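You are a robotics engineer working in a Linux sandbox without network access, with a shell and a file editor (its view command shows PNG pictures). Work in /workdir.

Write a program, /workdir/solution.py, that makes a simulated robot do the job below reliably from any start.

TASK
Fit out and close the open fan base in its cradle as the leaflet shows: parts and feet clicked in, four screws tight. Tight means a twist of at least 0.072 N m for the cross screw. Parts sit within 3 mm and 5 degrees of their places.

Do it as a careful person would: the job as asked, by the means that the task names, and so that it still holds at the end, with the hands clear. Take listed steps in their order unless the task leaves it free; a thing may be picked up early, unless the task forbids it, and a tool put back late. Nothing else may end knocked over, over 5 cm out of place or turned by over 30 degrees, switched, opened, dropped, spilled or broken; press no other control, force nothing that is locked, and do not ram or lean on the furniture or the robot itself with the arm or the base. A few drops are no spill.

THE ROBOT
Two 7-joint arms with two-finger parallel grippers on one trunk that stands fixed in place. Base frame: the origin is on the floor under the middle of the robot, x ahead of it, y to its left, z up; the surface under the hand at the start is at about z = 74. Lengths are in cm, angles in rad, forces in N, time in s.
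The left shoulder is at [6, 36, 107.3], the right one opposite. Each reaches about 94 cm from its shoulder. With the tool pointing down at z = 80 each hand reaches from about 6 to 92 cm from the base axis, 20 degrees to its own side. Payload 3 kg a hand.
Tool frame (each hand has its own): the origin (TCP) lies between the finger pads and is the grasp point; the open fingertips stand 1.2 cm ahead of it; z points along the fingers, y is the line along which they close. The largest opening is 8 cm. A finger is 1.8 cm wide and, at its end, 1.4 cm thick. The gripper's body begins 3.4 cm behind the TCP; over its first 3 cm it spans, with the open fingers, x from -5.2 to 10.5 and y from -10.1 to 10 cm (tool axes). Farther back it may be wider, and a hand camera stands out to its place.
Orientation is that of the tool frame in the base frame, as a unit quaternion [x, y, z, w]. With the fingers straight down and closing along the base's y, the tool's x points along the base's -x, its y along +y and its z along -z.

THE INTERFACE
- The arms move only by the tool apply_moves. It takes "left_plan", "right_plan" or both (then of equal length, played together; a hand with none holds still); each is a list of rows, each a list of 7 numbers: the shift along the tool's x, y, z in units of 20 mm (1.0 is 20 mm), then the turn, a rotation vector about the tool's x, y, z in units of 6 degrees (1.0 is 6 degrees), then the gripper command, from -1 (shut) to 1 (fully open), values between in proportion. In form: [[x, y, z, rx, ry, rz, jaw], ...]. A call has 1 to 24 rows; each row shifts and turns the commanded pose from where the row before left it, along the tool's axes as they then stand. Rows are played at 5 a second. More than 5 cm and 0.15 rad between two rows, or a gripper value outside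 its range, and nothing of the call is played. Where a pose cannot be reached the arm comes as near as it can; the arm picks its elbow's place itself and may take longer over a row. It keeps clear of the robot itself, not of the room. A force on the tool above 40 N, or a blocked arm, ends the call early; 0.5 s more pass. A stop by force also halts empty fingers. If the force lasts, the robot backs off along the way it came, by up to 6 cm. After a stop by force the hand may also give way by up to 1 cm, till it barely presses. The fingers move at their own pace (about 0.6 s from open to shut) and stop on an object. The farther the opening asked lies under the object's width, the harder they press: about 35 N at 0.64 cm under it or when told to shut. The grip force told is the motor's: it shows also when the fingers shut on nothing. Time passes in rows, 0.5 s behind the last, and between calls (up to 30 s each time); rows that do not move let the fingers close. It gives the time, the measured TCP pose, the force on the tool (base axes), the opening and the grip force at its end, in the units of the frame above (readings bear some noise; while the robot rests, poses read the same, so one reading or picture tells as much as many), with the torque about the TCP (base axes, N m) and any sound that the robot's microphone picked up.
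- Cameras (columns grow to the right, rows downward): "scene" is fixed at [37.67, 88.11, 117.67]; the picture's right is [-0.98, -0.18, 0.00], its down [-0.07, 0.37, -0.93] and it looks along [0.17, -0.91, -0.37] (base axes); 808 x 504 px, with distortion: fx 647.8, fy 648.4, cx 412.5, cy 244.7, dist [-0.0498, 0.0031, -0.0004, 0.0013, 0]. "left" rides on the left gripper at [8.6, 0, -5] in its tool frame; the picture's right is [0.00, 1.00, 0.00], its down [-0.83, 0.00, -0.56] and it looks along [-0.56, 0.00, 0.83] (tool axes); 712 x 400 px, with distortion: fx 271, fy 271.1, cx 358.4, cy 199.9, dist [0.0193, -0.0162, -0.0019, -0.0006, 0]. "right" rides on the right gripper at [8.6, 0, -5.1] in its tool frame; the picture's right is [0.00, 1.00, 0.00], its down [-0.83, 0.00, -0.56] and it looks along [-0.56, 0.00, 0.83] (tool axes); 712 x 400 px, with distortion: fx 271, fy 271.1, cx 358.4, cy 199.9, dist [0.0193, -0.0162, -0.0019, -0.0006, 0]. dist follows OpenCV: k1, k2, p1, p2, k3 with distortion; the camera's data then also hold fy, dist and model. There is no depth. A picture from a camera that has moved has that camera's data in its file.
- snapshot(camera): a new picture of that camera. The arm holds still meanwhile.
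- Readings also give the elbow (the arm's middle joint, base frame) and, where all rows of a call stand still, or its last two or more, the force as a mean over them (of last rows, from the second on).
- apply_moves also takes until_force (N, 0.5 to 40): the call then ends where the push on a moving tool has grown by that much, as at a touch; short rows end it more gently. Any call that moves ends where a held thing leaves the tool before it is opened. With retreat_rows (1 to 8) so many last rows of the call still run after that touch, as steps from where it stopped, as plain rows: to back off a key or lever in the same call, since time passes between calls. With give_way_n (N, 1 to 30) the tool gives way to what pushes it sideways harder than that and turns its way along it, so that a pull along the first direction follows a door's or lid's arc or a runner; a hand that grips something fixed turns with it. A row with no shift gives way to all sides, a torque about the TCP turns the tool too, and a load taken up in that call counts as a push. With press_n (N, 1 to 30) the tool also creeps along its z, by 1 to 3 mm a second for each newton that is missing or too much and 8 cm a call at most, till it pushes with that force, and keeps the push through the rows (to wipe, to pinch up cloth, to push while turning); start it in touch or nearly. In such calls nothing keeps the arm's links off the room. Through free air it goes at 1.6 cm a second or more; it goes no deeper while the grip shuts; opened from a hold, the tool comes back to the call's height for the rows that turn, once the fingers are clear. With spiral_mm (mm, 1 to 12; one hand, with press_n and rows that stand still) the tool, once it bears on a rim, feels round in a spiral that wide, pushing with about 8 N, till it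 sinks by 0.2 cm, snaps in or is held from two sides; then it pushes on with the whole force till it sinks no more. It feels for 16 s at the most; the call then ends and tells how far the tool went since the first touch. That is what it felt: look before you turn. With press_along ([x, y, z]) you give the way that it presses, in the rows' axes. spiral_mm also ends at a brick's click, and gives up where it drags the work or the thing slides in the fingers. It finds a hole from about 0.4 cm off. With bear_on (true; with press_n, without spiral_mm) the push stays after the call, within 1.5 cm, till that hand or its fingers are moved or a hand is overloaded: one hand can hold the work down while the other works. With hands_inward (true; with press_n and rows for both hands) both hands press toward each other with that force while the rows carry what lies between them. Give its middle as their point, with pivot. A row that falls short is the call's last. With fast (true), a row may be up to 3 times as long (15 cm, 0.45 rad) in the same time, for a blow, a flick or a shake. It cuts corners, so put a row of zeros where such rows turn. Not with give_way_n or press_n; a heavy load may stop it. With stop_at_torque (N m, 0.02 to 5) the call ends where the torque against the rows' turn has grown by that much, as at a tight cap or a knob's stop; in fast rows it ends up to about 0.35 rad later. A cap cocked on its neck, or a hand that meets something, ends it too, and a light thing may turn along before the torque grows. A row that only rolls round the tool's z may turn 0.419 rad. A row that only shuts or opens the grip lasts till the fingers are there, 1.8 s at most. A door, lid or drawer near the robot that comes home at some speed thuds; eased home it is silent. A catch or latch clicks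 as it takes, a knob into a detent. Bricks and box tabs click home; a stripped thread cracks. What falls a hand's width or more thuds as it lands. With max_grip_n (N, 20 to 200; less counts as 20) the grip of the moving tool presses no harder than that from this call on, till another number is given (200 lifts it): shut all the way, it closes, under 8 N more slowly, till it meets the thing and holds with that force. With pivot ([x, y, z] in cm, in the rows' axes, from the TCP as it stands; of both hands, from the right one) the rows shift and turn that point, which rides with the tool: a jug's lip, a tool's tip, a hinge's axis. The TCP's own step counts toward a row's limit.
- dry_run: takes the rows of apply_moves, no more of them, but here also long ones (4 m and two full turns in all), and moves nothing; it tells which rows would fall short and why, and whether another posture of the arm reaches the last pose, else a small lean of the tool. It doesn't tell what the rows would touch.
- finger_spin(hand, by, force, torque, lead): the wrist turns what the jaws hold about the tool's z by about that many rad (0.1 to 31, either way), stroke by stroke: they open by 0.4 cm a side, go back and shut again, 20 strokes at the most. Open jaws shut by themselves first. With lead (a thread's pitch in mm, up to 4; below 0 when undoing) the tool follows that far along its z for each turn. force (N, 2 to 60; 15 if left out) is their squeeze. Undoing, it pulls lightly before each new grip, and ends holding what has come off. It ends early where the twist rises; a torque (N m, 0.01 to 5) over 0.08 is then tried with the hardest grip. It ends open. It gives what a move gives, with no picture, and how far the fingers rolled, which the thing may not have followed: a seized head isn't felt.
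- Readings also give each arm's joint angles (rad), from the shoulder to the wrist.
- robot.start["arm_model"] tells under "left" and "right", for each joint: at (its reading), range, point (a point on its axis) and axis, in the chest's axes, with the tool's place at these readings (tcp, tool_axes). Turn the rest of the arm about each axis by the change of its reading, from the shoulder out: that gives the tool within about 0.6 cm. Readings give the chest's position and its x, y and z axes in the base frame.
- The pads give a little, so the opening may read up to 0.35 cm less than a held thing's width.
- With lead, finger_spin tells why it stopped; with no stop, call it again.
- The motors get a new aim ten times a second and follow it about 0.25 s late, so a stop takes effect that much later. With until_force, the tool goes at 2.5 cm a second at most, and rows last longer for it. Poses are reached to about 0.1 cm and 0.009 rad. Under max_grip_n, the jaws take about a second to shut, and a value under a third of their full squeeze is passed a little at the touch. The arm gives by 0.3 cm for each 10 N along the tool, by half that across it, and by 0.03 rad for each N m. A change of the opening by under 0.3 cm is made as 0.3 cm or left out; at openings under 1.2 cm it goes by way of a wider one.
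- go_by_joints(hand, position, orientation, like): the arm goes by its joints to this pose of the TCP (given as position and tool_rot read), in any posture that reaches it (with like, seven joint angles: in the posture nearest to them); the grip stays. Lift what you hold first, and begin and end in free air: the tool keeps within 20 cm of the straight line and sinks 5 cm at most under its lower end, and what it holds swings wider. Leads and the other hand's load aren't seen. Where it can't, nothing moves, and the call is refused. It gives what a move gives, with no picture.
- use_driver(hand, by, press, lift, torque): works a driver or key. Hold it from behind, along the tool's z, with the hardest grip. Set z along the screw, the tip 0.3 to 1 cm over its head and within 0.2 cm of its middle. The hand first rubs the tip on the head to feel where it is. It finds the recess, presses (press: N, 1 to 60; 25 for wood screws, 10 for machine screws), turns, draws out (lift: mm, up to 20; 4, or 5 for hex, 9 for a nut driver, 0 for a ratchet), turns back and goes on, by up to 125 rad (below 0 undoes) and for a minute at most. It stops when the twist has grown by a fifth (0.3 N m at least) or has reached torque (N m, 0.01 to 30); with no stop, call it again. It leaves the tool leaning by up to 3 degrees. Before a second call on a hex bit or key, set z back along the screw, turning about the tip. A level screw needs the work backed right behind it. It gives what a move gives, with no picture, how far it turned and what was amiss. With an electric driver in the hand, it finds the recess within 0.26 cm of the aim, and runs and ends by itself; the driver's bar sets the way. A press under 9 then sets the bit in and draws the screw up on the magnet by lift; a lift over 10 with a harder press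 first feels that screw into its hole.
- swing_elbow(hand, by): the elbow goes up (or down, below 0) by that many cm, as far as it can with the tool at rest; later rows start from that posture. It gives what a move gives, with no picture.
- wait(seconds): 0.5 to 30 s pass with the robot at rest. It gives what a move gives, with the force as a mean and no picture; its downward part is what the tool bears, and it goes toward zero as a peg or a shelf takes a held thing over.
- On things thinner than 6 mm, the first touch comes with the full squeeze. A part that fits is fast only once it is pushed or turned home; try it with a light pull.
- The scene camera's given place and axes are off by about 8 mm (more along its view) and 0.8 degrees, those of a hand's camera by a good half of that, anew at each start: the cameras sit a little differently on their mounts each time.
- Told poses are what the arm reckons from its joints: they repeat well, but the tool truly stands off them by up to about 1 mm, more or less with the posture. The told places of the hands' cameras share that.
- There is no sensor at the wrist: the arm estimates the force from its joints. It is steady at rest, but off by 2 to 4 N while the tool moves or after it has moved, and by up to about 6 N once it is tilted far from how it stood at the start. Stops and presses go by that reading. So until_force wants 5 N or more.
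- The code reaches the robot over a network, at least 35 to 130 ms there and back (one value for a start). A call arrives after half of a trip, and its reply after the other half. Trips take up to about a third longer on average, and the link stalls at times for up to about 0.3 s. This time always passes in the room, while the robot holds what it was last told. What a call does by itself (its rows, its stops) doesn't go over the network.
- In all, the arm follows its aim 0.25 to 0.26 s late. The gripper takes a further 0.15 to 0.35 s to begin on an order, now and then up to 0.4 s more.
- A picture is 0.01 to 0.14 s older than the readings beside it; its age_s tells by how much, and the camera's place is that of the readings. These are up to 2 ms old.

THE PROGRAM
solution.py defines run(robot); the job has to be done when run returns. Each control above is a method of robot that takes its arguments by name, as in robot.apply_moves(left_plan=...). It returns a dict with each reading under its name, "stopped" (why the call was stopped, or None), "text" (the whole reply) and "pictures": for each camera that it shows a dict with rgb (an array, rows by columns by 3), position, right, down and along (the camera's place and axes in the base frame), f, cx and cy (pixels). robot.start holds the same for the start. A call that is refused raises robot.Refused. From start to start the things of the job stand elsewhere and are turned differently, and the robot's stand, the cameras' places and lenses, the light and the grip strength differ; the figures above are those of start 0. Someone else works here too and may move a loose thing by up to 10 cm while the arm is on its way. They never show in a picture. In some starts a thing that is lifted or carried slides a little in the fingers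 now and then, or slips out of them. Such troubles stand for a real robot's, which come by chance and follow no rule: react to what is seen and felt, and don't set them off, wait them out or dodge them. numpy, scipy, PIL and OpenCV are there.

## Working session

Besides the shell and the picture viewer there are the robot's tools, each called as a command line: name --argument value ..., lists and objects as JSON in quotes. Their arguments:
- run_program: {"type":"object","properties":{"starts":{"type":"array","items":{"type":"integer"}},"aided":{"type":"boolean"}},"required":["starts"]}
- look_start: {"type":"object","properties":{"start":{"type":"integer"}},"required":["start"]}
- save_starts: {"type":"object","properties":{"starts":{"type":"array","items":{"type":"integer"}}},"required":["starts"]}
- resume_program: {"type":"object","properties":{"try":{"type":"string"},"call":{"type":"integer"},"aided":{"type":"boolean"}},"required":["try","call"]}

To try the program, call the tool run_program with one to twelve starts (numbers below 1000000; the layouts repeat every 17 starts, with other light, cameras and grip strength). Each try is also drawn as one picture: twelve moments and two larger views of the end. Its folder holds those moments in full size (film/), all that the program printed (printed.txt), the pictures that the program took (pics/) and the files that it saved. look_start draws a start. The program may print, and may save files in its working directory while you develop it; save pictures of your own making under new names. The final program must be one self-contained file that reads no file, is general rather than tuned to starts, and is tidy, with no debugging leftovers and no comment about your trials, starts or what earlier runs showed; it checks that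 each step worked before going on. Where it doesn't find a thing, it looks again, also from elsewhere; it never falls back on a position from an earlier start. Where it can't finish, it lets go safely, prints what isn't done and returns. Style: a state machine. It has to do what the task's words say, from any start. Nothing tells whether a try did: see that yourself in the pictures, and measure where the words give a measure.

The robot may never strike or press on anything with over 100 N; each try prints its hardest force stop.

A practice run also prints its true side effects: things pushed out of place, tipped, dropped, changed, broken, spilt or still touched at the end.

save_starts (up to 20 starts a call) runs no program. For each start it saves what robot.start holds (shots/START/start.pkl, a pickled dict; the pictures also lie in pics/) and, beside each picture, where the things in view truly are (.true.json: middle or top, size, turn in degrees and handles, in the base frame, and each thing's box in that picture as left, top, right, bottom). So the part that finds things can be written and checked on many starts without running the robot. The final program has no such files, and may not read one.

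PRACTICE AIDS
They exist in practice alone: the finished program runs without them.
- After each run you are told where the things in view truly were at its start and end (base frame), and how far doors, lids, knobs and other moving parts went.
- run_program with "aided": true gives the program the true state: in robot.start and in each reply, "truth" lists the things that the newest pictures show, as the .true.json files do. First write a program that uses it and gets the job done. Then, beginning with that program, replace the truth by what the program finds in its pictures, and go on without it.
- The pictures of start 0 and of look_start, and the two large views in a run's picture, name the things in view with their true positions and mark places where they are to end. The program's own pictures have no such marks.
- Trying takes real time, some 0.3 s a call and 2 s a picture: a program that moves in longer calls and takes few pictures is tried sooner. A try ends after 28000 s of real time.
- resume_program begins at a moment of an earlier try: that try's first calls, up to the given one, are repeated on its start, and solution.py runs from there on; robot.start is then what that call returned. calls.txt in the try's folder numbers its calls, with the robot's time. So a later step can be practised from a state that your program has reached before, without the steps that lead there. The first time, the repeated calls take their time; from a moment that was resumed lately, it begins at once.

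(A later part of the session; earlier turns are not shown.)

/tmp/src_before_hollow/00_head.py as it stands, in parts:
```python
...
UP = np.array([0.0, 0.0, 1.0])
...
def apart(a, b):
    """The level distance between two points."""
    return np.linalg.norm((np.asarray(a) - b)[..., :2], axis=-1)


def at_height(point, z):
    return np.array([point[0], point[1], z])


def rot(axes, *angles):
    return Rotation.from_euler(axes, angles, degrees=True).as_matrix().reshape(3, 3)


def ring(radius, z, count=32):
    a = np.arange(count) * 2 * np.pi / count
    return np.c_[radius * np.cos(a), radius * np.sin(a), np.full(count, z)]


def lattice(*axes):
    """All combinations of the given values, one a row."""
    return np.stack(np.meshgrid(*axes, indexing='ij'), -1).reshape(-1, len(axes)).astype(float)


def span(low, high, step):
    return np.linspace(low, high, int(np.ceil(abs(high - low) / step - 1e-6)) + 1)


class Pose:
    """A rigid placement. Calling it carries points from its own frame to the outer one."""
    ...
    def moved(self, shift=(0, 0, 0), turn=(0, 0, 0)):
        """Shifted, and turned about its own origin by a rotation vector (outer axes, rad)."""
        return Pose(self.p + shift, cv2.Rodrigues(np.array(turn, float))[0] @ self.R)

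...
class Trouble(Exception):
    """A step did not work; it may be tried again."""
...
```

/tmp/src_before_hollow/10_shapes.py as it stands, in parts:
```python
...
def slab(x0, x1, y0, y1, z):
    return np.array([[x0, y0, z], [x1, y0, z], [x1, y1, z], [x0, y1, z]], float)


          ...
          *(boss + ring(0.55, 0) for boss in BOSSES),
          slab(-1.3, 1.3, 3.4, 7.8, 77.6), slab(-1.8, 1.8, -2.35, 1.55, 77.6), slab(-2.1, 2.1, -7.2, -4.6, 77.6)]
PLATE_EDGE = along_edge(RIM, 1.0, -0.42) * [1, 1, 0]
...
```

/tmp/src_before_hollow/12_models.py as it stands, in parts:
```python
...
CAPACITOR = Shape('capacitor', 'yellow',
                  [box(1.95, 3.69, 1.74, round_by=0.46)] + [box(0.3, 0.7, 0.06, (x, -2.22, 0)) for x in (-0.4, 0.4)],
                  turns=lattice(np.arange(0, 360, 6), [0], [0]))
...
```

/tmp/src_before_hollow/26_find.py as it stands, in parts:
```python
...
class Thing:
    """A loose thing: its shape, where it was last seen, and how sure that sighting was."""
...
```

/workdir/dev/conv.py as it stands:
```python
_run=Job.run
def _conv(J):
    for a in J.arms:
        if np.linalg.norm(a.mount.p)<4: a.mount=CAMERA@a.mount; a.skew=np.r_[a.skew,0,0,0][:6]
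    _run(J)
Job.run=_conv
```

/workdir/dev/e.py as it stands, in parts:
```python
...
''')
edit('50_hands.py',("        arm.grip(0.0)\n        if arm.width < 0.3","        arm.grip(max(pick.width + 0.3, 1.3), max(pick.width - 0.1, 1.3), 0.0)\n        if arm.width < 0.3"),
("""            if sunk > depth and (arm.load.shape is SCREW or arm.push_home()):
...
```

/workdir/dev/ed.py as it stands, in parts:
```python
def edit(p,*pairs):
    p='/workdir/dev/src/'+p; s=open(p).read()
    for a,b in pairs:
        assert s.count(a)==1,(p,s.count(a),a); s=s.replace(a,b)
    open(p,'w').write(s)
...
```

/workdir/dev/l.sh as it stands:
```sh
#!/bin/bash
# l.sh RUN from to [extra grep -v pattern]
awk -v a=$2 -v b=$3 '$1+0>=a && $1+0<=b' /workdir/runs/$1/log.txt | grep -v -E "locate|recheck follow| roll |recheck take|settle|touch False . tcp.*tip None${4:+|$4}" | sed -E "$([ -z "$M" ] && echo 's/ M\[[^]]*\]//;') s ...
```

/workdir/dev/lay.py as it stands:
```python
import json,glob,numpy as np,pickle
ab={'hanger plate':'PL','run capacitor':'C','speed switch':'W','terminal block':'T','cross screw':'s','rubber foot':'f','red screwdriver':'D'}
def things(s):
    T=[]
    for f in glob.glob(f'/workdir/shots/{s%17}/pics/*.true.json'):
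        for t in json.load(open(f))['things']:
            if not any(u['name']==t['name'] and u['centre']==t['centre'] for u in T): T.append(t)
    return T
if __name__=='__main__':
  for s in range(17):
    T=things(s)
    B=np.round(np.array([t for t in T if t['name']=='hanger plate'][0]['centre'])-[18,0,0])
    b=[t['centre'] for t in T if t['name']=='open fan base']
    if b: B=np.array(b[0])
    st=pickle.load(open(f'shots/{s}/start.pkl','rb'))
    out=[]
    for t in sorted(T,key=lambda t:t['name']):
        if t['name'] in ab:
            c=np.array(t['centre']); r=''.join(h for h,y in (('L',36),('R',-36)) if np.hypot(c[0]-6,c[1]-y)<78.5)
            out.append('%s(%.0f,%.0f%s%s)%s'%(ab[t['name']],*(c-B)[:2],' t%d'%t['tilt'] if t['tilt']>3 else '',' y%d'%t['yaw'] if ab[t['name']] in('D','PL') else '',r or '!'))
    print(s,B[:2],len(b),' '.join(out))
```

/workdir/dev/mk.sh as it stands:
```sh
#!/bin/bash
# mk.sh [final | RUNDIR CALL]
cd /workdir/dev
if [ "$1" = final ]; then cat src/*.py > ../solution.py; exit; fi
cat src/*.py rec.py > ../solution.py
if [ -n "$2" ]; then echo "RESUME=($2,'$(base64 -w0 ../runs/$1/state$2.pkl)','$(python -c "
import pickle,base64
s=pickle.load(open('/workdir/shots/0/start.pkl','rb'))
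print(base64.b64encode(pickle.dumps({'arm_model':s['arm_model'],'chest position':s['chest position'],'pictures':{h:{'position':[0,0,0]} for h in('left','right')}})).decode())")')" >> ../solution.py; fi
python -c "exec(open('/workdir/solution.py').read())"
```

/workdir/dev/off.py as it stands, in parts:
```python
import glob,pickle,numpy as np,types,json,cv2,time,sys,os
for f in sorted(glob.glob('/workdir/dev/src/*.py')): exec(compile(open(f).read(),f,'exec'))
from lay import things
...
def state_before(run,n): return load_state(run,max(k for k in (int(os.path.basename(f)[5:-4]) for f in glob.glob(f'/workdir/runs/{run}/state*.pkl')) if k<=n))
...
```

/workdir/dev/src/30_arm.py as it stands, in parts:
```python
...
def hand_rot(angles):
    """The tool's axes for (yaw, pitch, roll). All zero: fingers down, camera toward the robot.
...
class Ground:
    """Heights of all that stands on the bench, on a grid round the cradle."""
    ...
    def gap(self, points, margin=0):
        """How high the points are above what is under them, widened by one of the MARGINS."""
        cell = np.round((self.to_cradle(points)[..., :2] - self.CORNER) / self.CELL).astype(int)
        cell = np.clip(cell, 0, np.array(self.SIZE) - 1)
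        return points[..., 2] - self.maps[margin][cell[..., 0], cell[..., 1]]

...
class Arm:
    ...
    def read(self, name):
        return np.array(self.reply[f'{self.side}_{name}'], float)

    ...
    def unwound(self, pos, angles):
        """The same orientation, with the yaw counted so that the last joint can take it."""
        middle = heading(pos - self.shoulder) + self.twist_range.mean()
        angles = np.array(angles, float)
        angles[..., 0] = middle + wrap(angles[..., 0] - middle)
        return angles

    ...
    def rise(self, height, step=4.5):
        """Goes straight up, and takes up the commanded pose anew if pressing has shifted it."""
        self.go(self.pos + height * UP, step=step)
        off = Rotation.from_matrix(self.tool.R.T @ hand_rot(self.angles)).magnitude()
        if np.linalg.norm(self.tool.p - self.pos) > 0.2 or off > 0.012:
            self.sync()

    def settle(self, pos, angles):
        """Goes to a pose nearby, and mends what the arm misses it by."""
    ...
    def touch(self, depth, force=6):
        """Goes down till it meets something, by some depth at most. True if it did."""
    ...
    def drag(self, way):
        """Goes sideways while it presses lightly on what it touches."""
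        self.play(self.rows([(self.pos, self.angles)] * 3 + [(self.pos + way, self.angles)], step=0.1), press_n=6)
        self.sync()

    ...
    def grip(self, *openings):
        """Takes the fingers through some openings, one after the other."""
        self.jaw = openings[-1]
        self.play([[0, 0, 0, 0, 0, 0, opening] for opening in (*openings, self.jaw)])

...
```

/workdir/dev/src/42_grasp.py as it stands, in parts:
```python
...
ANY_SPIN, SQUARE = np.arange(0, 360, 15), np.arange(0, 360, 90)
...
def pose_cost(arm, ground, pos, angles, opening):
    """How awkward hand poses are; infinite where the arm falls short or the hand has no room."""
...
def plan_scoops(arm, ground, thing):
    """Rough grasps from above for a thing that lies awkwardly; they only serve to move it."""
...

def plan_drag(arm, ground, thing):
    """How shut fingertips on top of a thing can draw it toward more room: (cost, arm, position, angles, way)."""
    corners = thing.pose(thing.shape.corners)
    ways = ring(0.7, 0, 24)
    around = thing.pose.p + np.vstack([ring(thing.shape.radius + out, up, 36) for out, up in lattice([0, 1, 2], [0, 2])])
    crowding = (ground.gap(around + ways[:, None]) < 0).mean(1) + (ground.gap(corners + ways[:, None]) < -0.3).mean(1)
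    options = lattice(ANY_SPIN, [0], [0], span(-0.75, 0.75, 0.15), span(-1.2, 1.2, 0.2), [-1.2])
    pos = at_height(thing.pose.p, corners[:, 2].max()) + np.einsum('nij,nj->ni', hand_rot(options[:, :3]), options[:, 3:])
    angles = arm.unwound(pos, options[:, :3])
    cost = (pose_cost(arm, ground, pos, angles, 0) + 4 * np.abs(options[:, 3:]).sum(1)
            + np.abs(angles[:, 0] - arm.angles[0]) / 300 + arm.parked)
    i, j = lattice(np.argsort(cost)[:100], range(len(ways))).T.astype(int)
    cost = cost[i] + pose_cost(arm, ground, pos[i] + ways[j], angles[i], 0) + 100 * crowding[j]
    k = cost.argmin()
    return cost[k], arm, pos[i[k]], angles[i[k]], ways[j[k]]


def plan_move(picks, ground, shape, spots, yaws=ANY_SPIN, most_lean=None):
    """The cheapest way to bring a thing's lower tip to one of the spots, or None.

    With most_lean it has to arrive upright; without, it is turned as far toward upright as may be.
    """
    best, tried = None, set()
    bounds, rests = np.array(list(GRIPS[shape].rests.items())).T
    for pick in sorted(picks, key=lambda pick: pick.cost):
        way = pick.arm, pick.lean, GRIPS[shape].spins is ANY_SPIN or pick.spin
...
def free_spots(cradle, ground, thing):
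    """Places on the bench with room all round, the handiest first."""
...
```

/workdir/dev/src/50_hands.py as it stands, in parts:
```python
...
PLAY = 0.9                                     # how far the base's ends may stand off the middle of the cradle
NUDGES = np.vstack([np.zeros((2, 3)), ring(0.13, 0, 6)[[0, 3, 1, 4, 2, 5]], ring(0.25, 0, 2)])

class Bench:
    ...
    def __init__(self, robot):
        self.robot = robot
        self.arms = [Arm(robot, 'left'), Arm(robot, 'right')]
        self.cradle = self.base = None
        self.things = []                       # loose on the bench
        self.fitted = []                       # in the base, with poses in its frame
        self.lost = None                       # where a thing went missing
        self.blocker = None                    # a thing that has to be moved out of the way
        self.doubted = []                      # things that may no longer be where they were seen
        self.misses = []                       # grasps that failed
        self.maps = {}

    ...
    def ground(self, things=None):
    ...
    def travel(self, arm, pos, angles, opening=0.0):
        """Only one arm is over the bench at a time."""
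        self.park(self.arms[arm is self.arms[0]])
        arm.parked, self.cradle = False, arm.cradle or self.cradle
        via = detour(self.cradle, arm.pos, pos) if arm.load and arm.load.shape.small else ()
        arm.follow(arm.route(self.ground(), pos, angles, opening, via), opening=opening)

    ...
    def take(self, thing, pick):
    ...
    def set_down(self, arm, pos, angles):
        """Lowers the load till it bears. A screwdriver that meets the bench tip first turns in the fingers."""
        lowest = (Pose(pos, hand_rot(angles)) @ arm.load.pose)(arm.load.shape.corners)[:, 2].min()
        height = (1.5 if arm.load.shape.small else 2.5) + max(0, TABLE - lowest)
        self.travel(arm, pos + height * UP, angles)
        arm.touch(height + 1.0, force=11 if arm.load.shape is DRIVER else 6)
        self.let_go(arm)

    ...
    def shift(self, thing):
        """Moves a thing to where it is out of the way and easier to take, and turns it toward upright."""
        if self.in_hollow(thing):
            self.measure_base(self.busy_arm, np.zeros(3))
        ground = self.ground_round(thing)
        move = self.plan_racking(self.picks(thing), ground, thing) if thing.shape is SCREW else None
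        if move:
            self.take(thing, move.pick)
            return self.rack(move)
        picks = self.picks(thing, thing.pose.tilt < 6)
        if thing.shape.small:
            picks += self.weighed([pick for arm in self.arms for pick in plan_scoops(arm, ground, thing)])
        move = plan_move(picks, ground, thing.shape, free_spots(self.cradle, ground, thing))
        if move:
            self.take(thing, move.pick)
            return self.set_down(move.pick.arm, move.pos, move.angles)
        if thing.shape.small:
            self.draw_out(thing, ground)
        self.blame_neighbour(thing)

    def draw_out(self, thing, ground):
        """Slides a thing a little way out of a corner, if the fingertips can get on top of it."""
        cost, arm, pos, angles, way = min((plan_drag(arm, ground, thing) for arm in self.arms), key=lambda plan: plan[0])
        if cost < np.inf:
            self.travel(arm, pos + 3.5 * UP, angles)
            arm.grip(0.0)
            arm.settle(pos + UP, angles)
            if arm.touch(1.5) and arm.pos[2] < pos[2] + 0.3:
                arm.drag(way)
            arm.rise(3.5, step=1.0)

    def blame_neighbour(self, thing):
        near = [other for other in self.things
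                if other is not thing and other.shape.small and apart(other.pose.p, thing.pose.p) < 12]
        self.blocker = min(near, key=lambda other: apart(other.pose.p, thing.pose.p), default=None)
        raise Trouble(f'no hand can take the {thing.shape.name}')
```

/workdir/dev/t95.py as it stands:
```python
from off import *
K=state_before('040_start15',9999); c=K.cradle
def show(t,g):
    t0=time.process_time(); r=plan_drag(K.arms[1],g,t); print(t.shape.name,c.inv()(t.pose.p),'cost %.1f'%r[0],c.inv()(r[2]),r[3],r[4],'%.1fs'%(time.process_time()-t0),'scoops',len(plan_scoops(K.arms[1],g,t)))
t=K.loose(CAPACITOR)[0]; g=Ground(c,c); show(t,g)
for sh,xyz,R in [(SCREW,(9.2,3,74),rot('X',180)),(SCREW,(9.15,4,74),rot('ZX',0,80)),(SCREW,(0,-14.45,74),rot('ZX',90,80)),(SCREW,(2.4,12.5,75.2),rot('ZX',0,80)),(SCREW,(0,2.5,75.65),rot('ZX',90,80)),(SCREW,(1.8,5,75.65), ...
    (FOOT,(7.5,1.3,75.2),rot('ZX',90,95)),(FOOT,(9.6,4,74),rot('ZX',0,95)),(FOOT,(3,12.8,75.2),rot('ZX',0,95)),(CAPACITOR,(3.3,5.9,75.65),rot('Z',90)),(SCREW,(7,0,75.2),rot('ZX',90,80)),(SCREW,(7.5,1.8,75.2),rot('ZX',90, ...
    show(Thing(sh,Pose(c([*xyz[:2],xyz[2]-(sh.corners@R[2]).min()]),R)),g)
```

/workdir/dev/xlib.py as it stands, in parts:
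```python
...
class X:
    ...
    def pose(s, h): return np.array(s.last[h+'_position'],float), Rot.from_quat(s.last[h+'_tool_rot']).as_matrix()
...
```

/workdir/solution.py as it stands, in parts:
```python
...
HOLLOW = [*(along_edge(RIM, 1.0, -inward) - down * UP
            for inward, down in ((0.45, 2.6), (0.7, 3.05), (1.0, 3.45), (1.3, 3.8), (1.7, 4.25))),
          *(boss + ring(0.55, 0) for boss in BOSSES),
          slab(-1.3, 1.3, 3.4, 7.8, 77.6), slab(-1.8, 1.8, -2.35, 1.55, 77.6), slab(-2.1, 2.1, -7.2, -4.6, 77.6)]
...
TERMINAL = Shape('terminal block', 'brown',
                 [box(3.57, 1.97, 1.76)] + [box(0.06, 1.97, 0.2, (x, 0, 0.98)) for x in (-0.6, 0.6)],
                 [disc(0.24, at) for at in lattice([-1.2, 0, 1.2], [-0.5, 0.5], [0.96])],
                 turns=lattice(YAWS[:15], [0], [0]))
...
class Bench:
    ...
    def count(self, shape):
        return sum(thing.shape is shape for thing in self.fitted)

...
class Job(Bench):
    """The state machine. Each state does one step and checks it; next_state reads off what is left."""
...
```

```bash
cd /workdir; dev/l.sh 049_start15 100 400 | head -70
```

```text
104 STATE fit_part cpu 1
110 inspect capacitor True [59.95 4.69 76.49] r[43.3 -88.9 35.4] tilt 89
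110 plan fit_part None
114 base [112, 114] 4 [58.93 -3.98] -0.1
114 plan shift None
121 touch True r tcp [60.44 4.98 78.73] tip None F[1.5 -1.9 -1.] w0.00
123 TROUBLE no hand can take the capacitor ['r tcp [60.99 4.55 81.91] tip None F[1.8 1.2 -0.1] w0.00']
125 STATE fit_part cpu 21
131 inspect capacitor True [60.13 4.69 76.55] r[-16.3 -89.2 93.] tilt 90
131 plan fit_part None
135 base [133, 135] 4 [58.95 -3.98] -1.4
135 plan shift r cost 42.1 lean None spin 0 pick [59.99 3.76 78.09] [75. -8. -6.] open 5.2 hold [-1.14 0.26 1.38] -> [37.9 4.9 74.] [0. -8. 0.] tilt 90
142 touch True r tcp [60.03 3.79 79.5] tip None F[-1.1 2.3 1.1] w5.20
142 TROUBLE the fingers met something on their way to the capacitor ['r tcp [60.03 3.79 79.5] tip None F[-1.1 2.3 1.1] w5.20']
143 STATE check_neighbour cpu 28
149 inspect switch True [50.98 14.48 75.] r[56.1 0. 0.] tilt 0
149 STATE check_neighbour cpu 28
155 inspect plate True [76.75 4.92 74.1] r[-2.2 0. 0.] tilt 0
155 STATE fit_part cpu 30
161 inspect capacitor True [60.25 4.79 76.57] r[95.1 87.6 19.4] tilt 88
161 plan fit_part None
166 base [164, 166] 4 [58.89 -3.92] -2.3
166 plan shift None
173 touch True r tcp [60.73 4.85 78.74] tip None F[0.9 -0.7 1.4] w0.00
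175 TROUBLE no hand can take the capacitor ['r tcp [61.32 4.49 82.02] tip None F[-0.2 0.5 0.5] w0.00']
177 STATE fit_part cpu 51
183 inspect capacitor True [60.18 4.74 76.51] r[22.2 -88.6 53.7] tilt 89
183 plan fit_part None
187 base [185, 187] 4 [58.86 -3.92] -2.4
187 plan shift None
194 touch True r tcp [59.26 5.42 78.75] tip None F[1.3 2. -1.6] w0.00
196 TROUBLE no hand can take the capacitor ['r tcp [59.87 5.34 81.86] tip None F[1.3 -0.1 -0.8] w0.00']
198 STATE fit_part cpu 71
204 inspect capacitor True [60.16 4.76 76.54] r[-22.7 -88.4 99.1] tilt 90
204 plan fit_part None
208 base [206, 208] 4 [58.87 -3.91] -2.3
208 plan shift r cost 45.9 lean None spin 0 pick [60.02 3.83 78.1] [75. -8. -6.] open 5.0 hold [-1.14 0.26 1.39] -> [37.9 4.9 74.] [0. -8. 0.] tilt 90
215 touch True r tcp [59.96 3.86 79.53] tip None F[0.8 0. 0.5] w4.99
215 TROUBLE the fingers met something on their way to the capacitor ['r tcp [59.96 3.86 79.53] tip None F[0.8 0. 0.5] w4.99']
216 STATE check_neighbour cpu 92
222 inspect switch True [50.99 14.46 75.] r[55.9 0. 0.] tilt 0
222 STATE check_neighbour cpu 92
228 inspect plate True [76.76 4.91 74.08] r[-2.1 0. 0.] tilt 0
228 STATE fit_part cpu 95
234 inspect capacitor True [60.23 4.77 76.5] r[19.7 -86.6 56.8] tilt 88
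234 plan fit_part None
239 base [237, 239] 4 [58.87 -3.92] -2.3
239 plan shift None
246 touch True r tcp [59.21 5.53 78.73] tip None F[0.5 0.6 1.7] w0.00
248 TROUBLE no hand can take the capacitor ['r tcp [59.79 5.35 82.] tip None F[1.6 -1.1 0.5] w0.00']
250 STATE fit_part cpu 115
256 inspect capacitor True [61.01 4.86 75.65] r[167.3 -5.4 77.1] tilt 77
256 plan fit_part None
260 base [258, 260] 4 [58.87 -3.91] -2.4
260 plan shift r cost 43.3 lean None spin 0 pick [60.4 4.09 77.59] [50. -8. 6.] open 3.2 hold [-1.23 -0.18 1.77] -> [40.9 7.9 74.] [150. -8. 0.] tilt 80
267 touch True r tcp [60.41 4.1 78.96] tip None F[1.9 1.4 2.2] w3.25
267 TROUBLE the fingers met something on their way to the capacitor ['r tcp [60.41 4.1 78.96] tip None F[1.9 1.4 2.2] w3.25']
268 STATE check_neighbour cpu 135
274 inspect switch True [50.99 14.46 75.01] r[55.8 0. 0.] tilt 0
274 STATE check_neighbour cpu 136
280 inspect plate True [76.77 4.9 74.08] r[-2.1 0. 0.] tilt 0
280 STATE fit_part cpu 138
286 inspect capacitor True [60.17 4.75 76.47] r[177.9 87.5 100.1] tilt 90
286 plan fit_part None
291 base [289, 291] 4 [58.87 -3.89] -2.3
291 plan shift r cost 53.1 lean None spin 0 pick [60.02 3.82 78.1] [75. -8. -6.] open 5.0 hold [-1.15 0.26 1.47] -> [40.9 10.9 74.] [165. -8. 0.] tilt 90
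298 touch True r tcp [59.96 3.86 79.49] tip None F[2. 1. -0.5] w4.97
298 TROUBLE the fingers met something on their way to the capacitor ['r tcp [59.96 3.86 79.49] tip None F[2. 1. -0.5] w4.97']
299 STATE check_neighbour cpu 158
305 inspect switch True [50.98 14.47 75.01] r[55.9 0. 0.] tilt 0
```

```bash
cd /workdir/dev; python - <<'E'
import sys; sys.path.insert(0,'/workdir/dev'); from ed import *
edit('10_shapes.py',("slab(-1.3, 1.3, 3.4, 7.8, 77.6), slab(-1.8, 1.8, -2.35, 1.55, 77.6), slab(-2.1, 2.1, -7.2, -4.6, 77.6)","slab(-1.4, 1.4, 3.3, 7.9, 77.6), slab(-1.9, 1.9, -2.45, 1.65, 77.6), slab(-2.2, 2.2, -7.3, -4.5, 77.6)"))
E
cat > t96.py <<'E'
from off import *
K=state_before('040_start15',9999); c=K.cradle; g=Ground(c,c)
for x,yaw in ((1.1,-12),(.8,-7),(.4,0),(0,0),(-.35,0),(-.7,5),(-1.1,12)):
    t=Thing(CAPACITOR,c@Pose((x,8.75,76.55),rot('ZY',90+yaw,90)))
    P=sorted(plan_scoops(K.arms[1],g,t),key=lambda p:p.cost)[:2]
    print(x,['%.1f z%.2f %s open %.2f hold %s'%(p.cost,p.pos[2],p.angles.round(),p.opening,p.hold.p) for p in P])
E
ulimit -v 3000000; timeout 550 python t96.py
```

```text
1.1 []
0.8 ['21.0 z78.23 [ 75. -15.  -6.] open 5.50 hold [-1.26  0.24  1.39]', '21.2 z77.95 [80.  0. -6.] open 5.00 hold [-1.    0.25  1.38]']
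0.4 ['15.2 z77.53 [75. -8.  0.] open 5.00 hold [-1.06  0.29  0.84]', '16.1 z77.77 [75.  0.  0.] open 5.50 hold [-1.    0.29  1.22]']
0 ['15.6 z77.53 [75. -8.  0.] open 5.00 hold [-1.06  0.49  0.84]', '16.7 z77.77 [80.  0.  0.] open 5.25 hold [-1.    0.32  1.22]']
-0.35 ['16.7 z77.77 [90.  0.  0.] open 5.25 hold [-1.    0.36  1.22]', '17.2 z77.77 [90.  0.  0.] open 5.00 hold [-1.    0.36  1.22]']
-0.7 ['16.7 z77.77 [100.   0.   0.] open 5.25 hold [-1.    0.34  1.22]', '17.2 z77.77 [95.  0.  0.] open 5.00 hold [-1.    0.36  1.22]']
-1.1 ['20.3 z77.78 [100.   0.   6.] open 5.00 hold [-1.    0.46  1.28]', '20.4 z77.93 [100.   0.   6.] open 5.25 hold [-1.    0.25  1.42]']
```

```bash
cd /workdir/dev; python - <<'E'
import sys; sys.path.insert(0,'/workdir/dev'); from ed import *
s=open('src/42_grasp.py').read(); a=s.index('def plan_drag'); b=s.index('def plan_move')
new='''def ways_out(arm, ground, thing):
    """The short slides that are most open to a thing, and how hard it would be to take after each."""
    ways = ring(0.7, 0, 12)
    blocked = (ground.gap(thing.pose(thing.shape.corners) + ways[:, None]) < -0.3).mean(1)
    around = thing.pose.p + np.vstack([ring(thing.shape.radius + out, up, 36) for out, up in lattice([0, 1, 2], [0, 2])])
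    cost = 50 * (blocked + (ground.gap(around + ways[:, None]) < 0).mean(1))
    best = np.argsort(blocked)[:6]
    for k in best:
        scoops = plan_scoops(arm, ground, Thing(thing.shape, thing.pose.moved(ways[k])))
        cost[k] += min((pick.cost for pick in scoops), default=60)
    return ways[best], cost[best]


def plan_drag(arm, ground, thing, ways, way_costs):
    """How shut fingertips on top of a thing can draw it along one of the ways: (cost, arm, position, angles, way)."""
    top = at_height(thing.pose.p, thing.pose(thing.shape.corners)[:, 2].max())
    options = lattice(ANY_SPIN, [0], [0], span(-0.75, 0.75, 0.15), span(-1.2, 1.2, 0.2), [-1.2])
    pos = top + np.einsum('nij,nj->ni', hand_rot(options[:, :3]), options[:, 3:])
    angles = arm.unwound(pos, options[:, :3])
    cost = (pose_cost(arm, ground, pos, angles, 0) + 4 * np.abs(options[:, 3:]).sum(1)
            + np.abs(angles[:, 0] - arm.angles[0]) / 300 + arm.parked)
    i, j = lattice(np.argsort(cost)[:200], range(len(ways))).T.astype(int)
    cost = cost[i] + pose_cost(arm, ground, pos[i] + ways[j], angles[i], 0) + way_costs[j]
    k = cost.argmin()
    return cost[k], arm, pos[i[k]], angles[i[k]], ways[j[k]]


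'''
open('src/42_grasp.py','w').write(s[:a]+new+s[b:])
s=open('src/50_hands.py').read(); a=s.index('''        move = plan_move(picks, ground, thing.shape, free_spots''')
open('src/50_hands.py','w').write(s[:a]+'''        move = plan_move(picks, ground, thing.shape, free_spots(self.cradle, ground, thing))
        cramped = all(pick.cost > CRAMPED for pick in picks) and thing is not self.dragged
        if thing.shape.small and (cramped or not move):
            self.draw_out(thing, ground)
        if not move:
            self.blame_neighbour(thing)
        self.dragged = None
        self.take(thing, move.pick)
        self.set_down(move.pick.arm, move.pos, move.angles)

    def draw_out(self, thing, ground):
        """Slides a thing a little way out of a corner, if the fingertips can get on top of it, and ends the step."""
        ways = ways_out(min(self.arms, key=lambda arm: apart(arm.shoulder, thing.pose.p)), ground, thing)
        cost, arm, pos, angles, way = min((plan_drag(arm, ground, thing, *ways) for arm in self.arms), key=lambda plan: plan[0])
        if cost == np.inf:
            return
        self.travel(arm, pos + 3.5 * UP, angles)
        arm.grip(0.0)
        arm.settle(pos + UP, angles)
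        if arm.touch(1.5) and arm.pos[2] < pos[2] + 0.3:
            arm.drag(way)
        arm.rise(3.5, step=1.0)
        self.dragged = thing
        raise Trouble(f'the {thing.shape.name} had to be drawn out of a corner')

    def blame_neighbour(self, thing):
        near = [other for other in self.things
                if other is not thing and other.shape.small and apart(other.pose.p, thing.pose.p) < 12]
        self.blocker = min(near, key=lambda other: apart(other.pose.p, thing.pose.p), default=None)
        raise Trouble(f'no hand can take the {thing.shape.name}')
''')
edit('50_hands.py',("NUDGES = np","CRAMPED = 20                                   # the cost of a grasp that barely has room\nNUDGES = np"),
("        self.doubted = []  ","        self.dragged = None                    # a thing that has just been drawn out of a corner\n        self.doubted = []  "))
E
sed -i 's/r=plan_drag(K.arms\[1\],g,t)/r=plan_drag(K.arms[1],g,t,*ways_out(K.arms[1],g,t))/' t95.py; ulimit -v 3000000; timeout 550 python t95.py
```

```text
capacitor [ 1.09  8.79 76.55] cost 46.5 [ 0.94  9.59 78.78] [180.   0.   0.] [-0.7  0.   0. ] 12.9s scoops 0
screw [ 9.2   3.   74.78] cost 24.5 [ 9.65  3.   76.78] [180.   0.   0.] [0.7 0.  0. ] 13.9s scoops 4
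screw [ 9.15  4.   74.36] cost 29.0 [ 9.9   4.   76.09] [180.   0.   0.] [0.7 0.  0. ] 13.9s scoops 4
screw [  0.   -14.45  74.36] cost 33.0 [ -0.   -15.2   76.09] [90.  0.  0.] [-0.  -0.7  0. ] 13.4s scoops 4
screw [ 2.4  12.5  75.56] cost 39.5 [ 3.6  12.8  77.29] [90.  0.  0.] [0.61 0.35 0.  ] 13.4s scoops 0
screw [ 0.    2.5  76.01] cost inf [ 0.75  1.3  77.74] [0. 0. 0.] [0.7 0.  0. ] 13.8s scoops 0
screw [ 1.8   5.   76.01] cost 27.2 [ 2.55  5.   77.74] [180.   0.   0.] [0.7 0.  0. ] 14.3s scoops 4
screw [ 0.    8.6  76.01] cost inf [ 0.75  7.4  77.74] [0. 0. 0.] [0.7 0.  0. ] 13.0s scoops 0
foot [ 7.5   1.3  76.04] cost 33.4 [ 7.65  0.5  78.19] [180.   0.   0.] [ 0.61 -0.35  0.  ] 14.3s scoops 0
foot [ 9.6   4.   74.84] cost 21.3 [10.05  4.   76.99] [180.   0.   0.] [0.7 0.  0. ] 17.1s scoops 5
foot [ 3.   12.8  76.04] cost 28.7 [ 3.6  12.8  78.19] [90.  0.  0.] [0.61 0.35 0.  ] 15.7s scoops 5
capacitor [ 3.3   5.9  76.52] cost 43.1 [ 3.3   5.9  78.59] [195.   0.   0.] [-0.  -0.7  0. ] 13.8s scoops 7
screw [ 7.    0.   75.56] cost 36.6 [ 7.6  -0.   77.29] [180.   0.   0.] [0.7 0.  0. ] 13.4s scoops 0
screw [ 7.5   1.8  75.56] cost 40.8 [ 7.8   0.6  77.29] [180.   0.   0.] [ 0.61 -0.35  0.  ] 14.6s scoops 0
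```

```bash
cd /workdir; grep -c "no hand can take" runs/0[34]*/printed.txt | grep -v ":0"; grep -h "plan shift" runs/03[348]*/log.txt runs/04[36]*/log.txt | grep -v None$ | awk '{print int($7/4)*4, ($9=="None"?"scoop":"pick")}' | sort -n | uniq -c; dev/mk.sh 040_start15 104; cat dev/conv.py >> solution.py; cat >> solution.py <<'E'
_ns=Job.next_step; Job.next_step=lambda s:(None,None) if s.count(CAPACITOR) else _ns(s)
E
python -c "exec(open('/workdir/solution.py').read())"
```

```text
runs/030_start29/printed.txt:3
runs/030_start33/printed.txt:4
runs/032_start54/printed.txt:6
runs/035_start10/printed.txt:2
runs/035_start6/printed.txt:3
runs/039_start0/printed.txt:5
runs/040_start15/printed.txt:5
runs/046_start86/printed.txt:6
runs/049_start15/printed.txt:4
     16 0 pick
      8 4 pick
      3 4 scoop
     18 8 pick
     11 16 pick
      1 20 pick
      2 20 scoop
      7 24 pick
```

resume_program --try "040_start15" --call 104 --aided true

```text
start 15: the program ran to its end; ended at 374 s after 97 calls; force stops 0; side effects: none; picture: runs/050_start15/film.png
truly, at the start (base frame, cm): hanger plate middle [76.8, 4.9, 74.6], turned -92.0 degrees; run capacitor middle [42.2, 4.7, 74.9], turned 173.0 degrees; speed switch middle [51.1, 14.5, 75.0], turned -34.0 degrees; terminal block middle [62.0, 22.3, 74.9], turned 167.0 degrees; cross screw middle [44.1, -0.7, 74.8], turned -25.0 degrees; cross screw middle [76.8, -2.0, 74.9], turned -31.0 degrees; cross screw middle [74.6, -6.8, 74.8], turned -17.0 degrees; cross screw middle [74.9, 4.2, 74.9], turned -115.0 degrees; rubber foot middle [79.0, -19.4, 75.0], turned 171.0 degrees; rubber foot middle [68.9, -17.4, 74.9], turned 117.0 degrees; rubber foot middle [44.3, -19.8, 75.0],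 turned -96.0 degrees; solder tube middle [61.0, 37.4, 87.2], turned -90.0 degrees; fuse tube middle [61.0, 44.2, 86.2], turned -90.0 degrees; round capacitor middle [61.0, 51.0, 86.9], turned -90.0 degrees; red screwdriver middle [63.3, -35.1, 75.5], turned -13.0 degrees; felt ring middle [52.5, -46.5, 74.7], turned -90.0 degrees
truly, at the end (base frame, cm): hanger plate middle [76.8, 4.9, 74.6], turned -92.0 degrees; run capacitor middle [59.0, 1.4, 77.9], turned -89.0 degrees; speed switch middle [51.1, 14.5, 75.0], turned -34.0 degrees; terminal block middle [62.0, 22.3, 74.9], turned 167.0 degrees; cross screw middle [44.1, -0.7, 74.8], turned -25.0 degrees; cross screw middle [76.8, -2.0, 74.9], turned -31.0 degrees; cross screw middle [74.6, -6.8, 74.8], turned -17.0 degrees; cross screw middle [74.9, 4.2, 74.9], turned -115.0 degrees; rubber foot middle [79.0, -19.4, 75.0], turned 171.0 degrees; rubber foot middle [68.9, -17.4, 74.9], turned 117.0 degrees; rubber foot middle [44.3, -19.8, 75.0], turned -96.0 degrees; checked towel middle [41.1, 64.5, 83.6], its own corners [[27.1, 46.6, 83.6], [55.0, 46.8, 83.6], [54.4, 82.2, 83.6], [27.4, 82.3, 83.6]], 99% lying open; round capacitor middle [61.0, 51.0, 86.9], turned -90.0 degrees; oil bottle middle [61.0, 57.8, 89.0], turned -90.0 degrees; fuse tube middle [61.0, 44.2, 86.2], turned -90.0 degrees; solder tube middle [61.0, 37.4, 87.2], turned -90.0 degrees
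fit_part: the capacitor had to be drawn out of a corner
Not done: the switch is not in; the terminal block is not in; the plate is not in; a foot is not in; a foot is not in; a foot is not in
END 1 ['tight', 'tight', 'tight', 'tight'] t 373
```

```bash
cd /workdir; dev/l.sh 050_start15 100 400 | head -70
```

```text
104 STATE fit_part cpu 0
110 inspect capacitor True [59.96 4.77 76.55] r[93.8 85.8 15.3] tilt 86
110 plan fit_part None
115 base [113, 115] 4 [58.93 -4.] -0.2
115 plan shift None
122 touch True r tcp [59.88 5.56 78.75] tip None F[0.3 -1.1 -0.2] w0.00
124 TROUBLE the capacitor had to be drawn out of a corner ['r tcp [59.13 5.57 81.9] tip None F[2.7 0.6 -0.1] w0.00']
126 STATE fit_part cpu 20
132 inspect capacitor True [59.46 4.88 76.53] r[52.4 -88.1 27.8] tilt 88
132 plan fit_part None
136 base [134, 136] 4 [58.87 -3.88] 1.4
136 plan shift r cost 42.3 lean None spin 0 pick [59.4 3.94 78.09] [80. -8. -6.] open 5.2 hold [-1.14 0.27 1.4] -> [37.9 4.9 74.] [0. -8. 0.] tilt 88
145 took capacitor 3.72 [-1.13 0.27 1.53] z[96.4 -0.3]
147 touch True r tcp [36.18 4.64 76.91] tip [37.97 4.92 75.22] F[2.6 1.7 0.7] w3.72
149 STATE fit_part cpu 27
155 inspect capacitor True [37.15 4.77 75.01] r[-171. 87.8 -172.5] tilt 92
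155 plan fit_part None
155 plan shift r cost 7.3 lean -78 spin 180 pick [37.53 4.78 75.69] [181. 14. 0.] open 6.0 hold [-0.2 -0. 0.74] -> [37.9 4.9 74.] [180. -50. 0.] tilt 28
165 took capacitor 4.42 [-0.22 -0. 0.84] z[78. -0.]
167 touch True r tcp [37.89 4.97 75.95] tip [37.98 4.97 74.47] F[-1.4 -2.3 2.7] w4.42
169 STATE fit_part cpu 52
175 inspect capacitor True [38.21 5.31 74.91] r[-0.5 0. 0.] tilt 0
175 plan fit_part r cost 4.6 lean 0 spin 90 pick [38.21 5.31 76.26] [89. -0. 0.] open 3.1 hold [0. 0. 1.35] -> [58.7 1.7 77.] [90. 0. 0.] tilt 0
179 base [177, 179] 6 [58.97 -3.9] 0.4
187 took capacitor 1.90 [0.02 0. 1.33] z[0. 0.]
189 recheck <genexpr> [189] capacitor 0.73 d [-0.05 0.01 -0.] [-0.07 0.01 -1.33] r[-90. -0.1 0.2]
189 recheck <genexpr> [189] capacitor 0.74 d [-0.05 0.01 0.] [-0.05 0.01 -1.35] r[-90. -0.1 0.2]
189 load 0.74 [0.02 0. 1.33] z[0. 0.] -> [0.05 0.01 1.35] z[0.1 -0.1] 
194 touch True r tcp [59.02 1.76 79.36] tip [59.02 1.72 77.14] F[2.6 0. 1.] w1.90
194 offer [58.93 1.7 77.8] sunk 0.66
195 ! ['heard: snap'] None
195 press None r tcp [59.04 1.77 79.22] tip [59.04 1.73 77.] F[-5. -7.9 26.5] w1.90
196 press None r tcp [59.02 1.77 79.23] tip [59.02 1.73 77.01] F[4.1 -1.2 2.1] w1.90
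199 elbow [28.2, -23.19, 127.5]
201 elbow [-7.2, -36.2, 137.21]
201 END ['capacitor'] ['tight', 'tight', 'tight', 'tight']
```

```bash
cd /workdir
cp -r /tmp/src_before_hollow dev/src_before_hollow; dev/mk.sh final; python dev/lint.py; dev/mk.sh; cat >> solution.py <<'E'
MODE='drop'; LATE=True; SEED=5; CHANCE={'capacitor':1,'switch':1,'terminal block':1,'plate':0,'screw':0,'screwdriver':0}
_ns=Job.next_step; Job.next_step=lambda s:(None,None) if s.count(TERMINAL) else _ns(s)
E
python -c "exec(open('/workdir/solution.py').read())"
```

```text
2186 lines; long: [1763]
```

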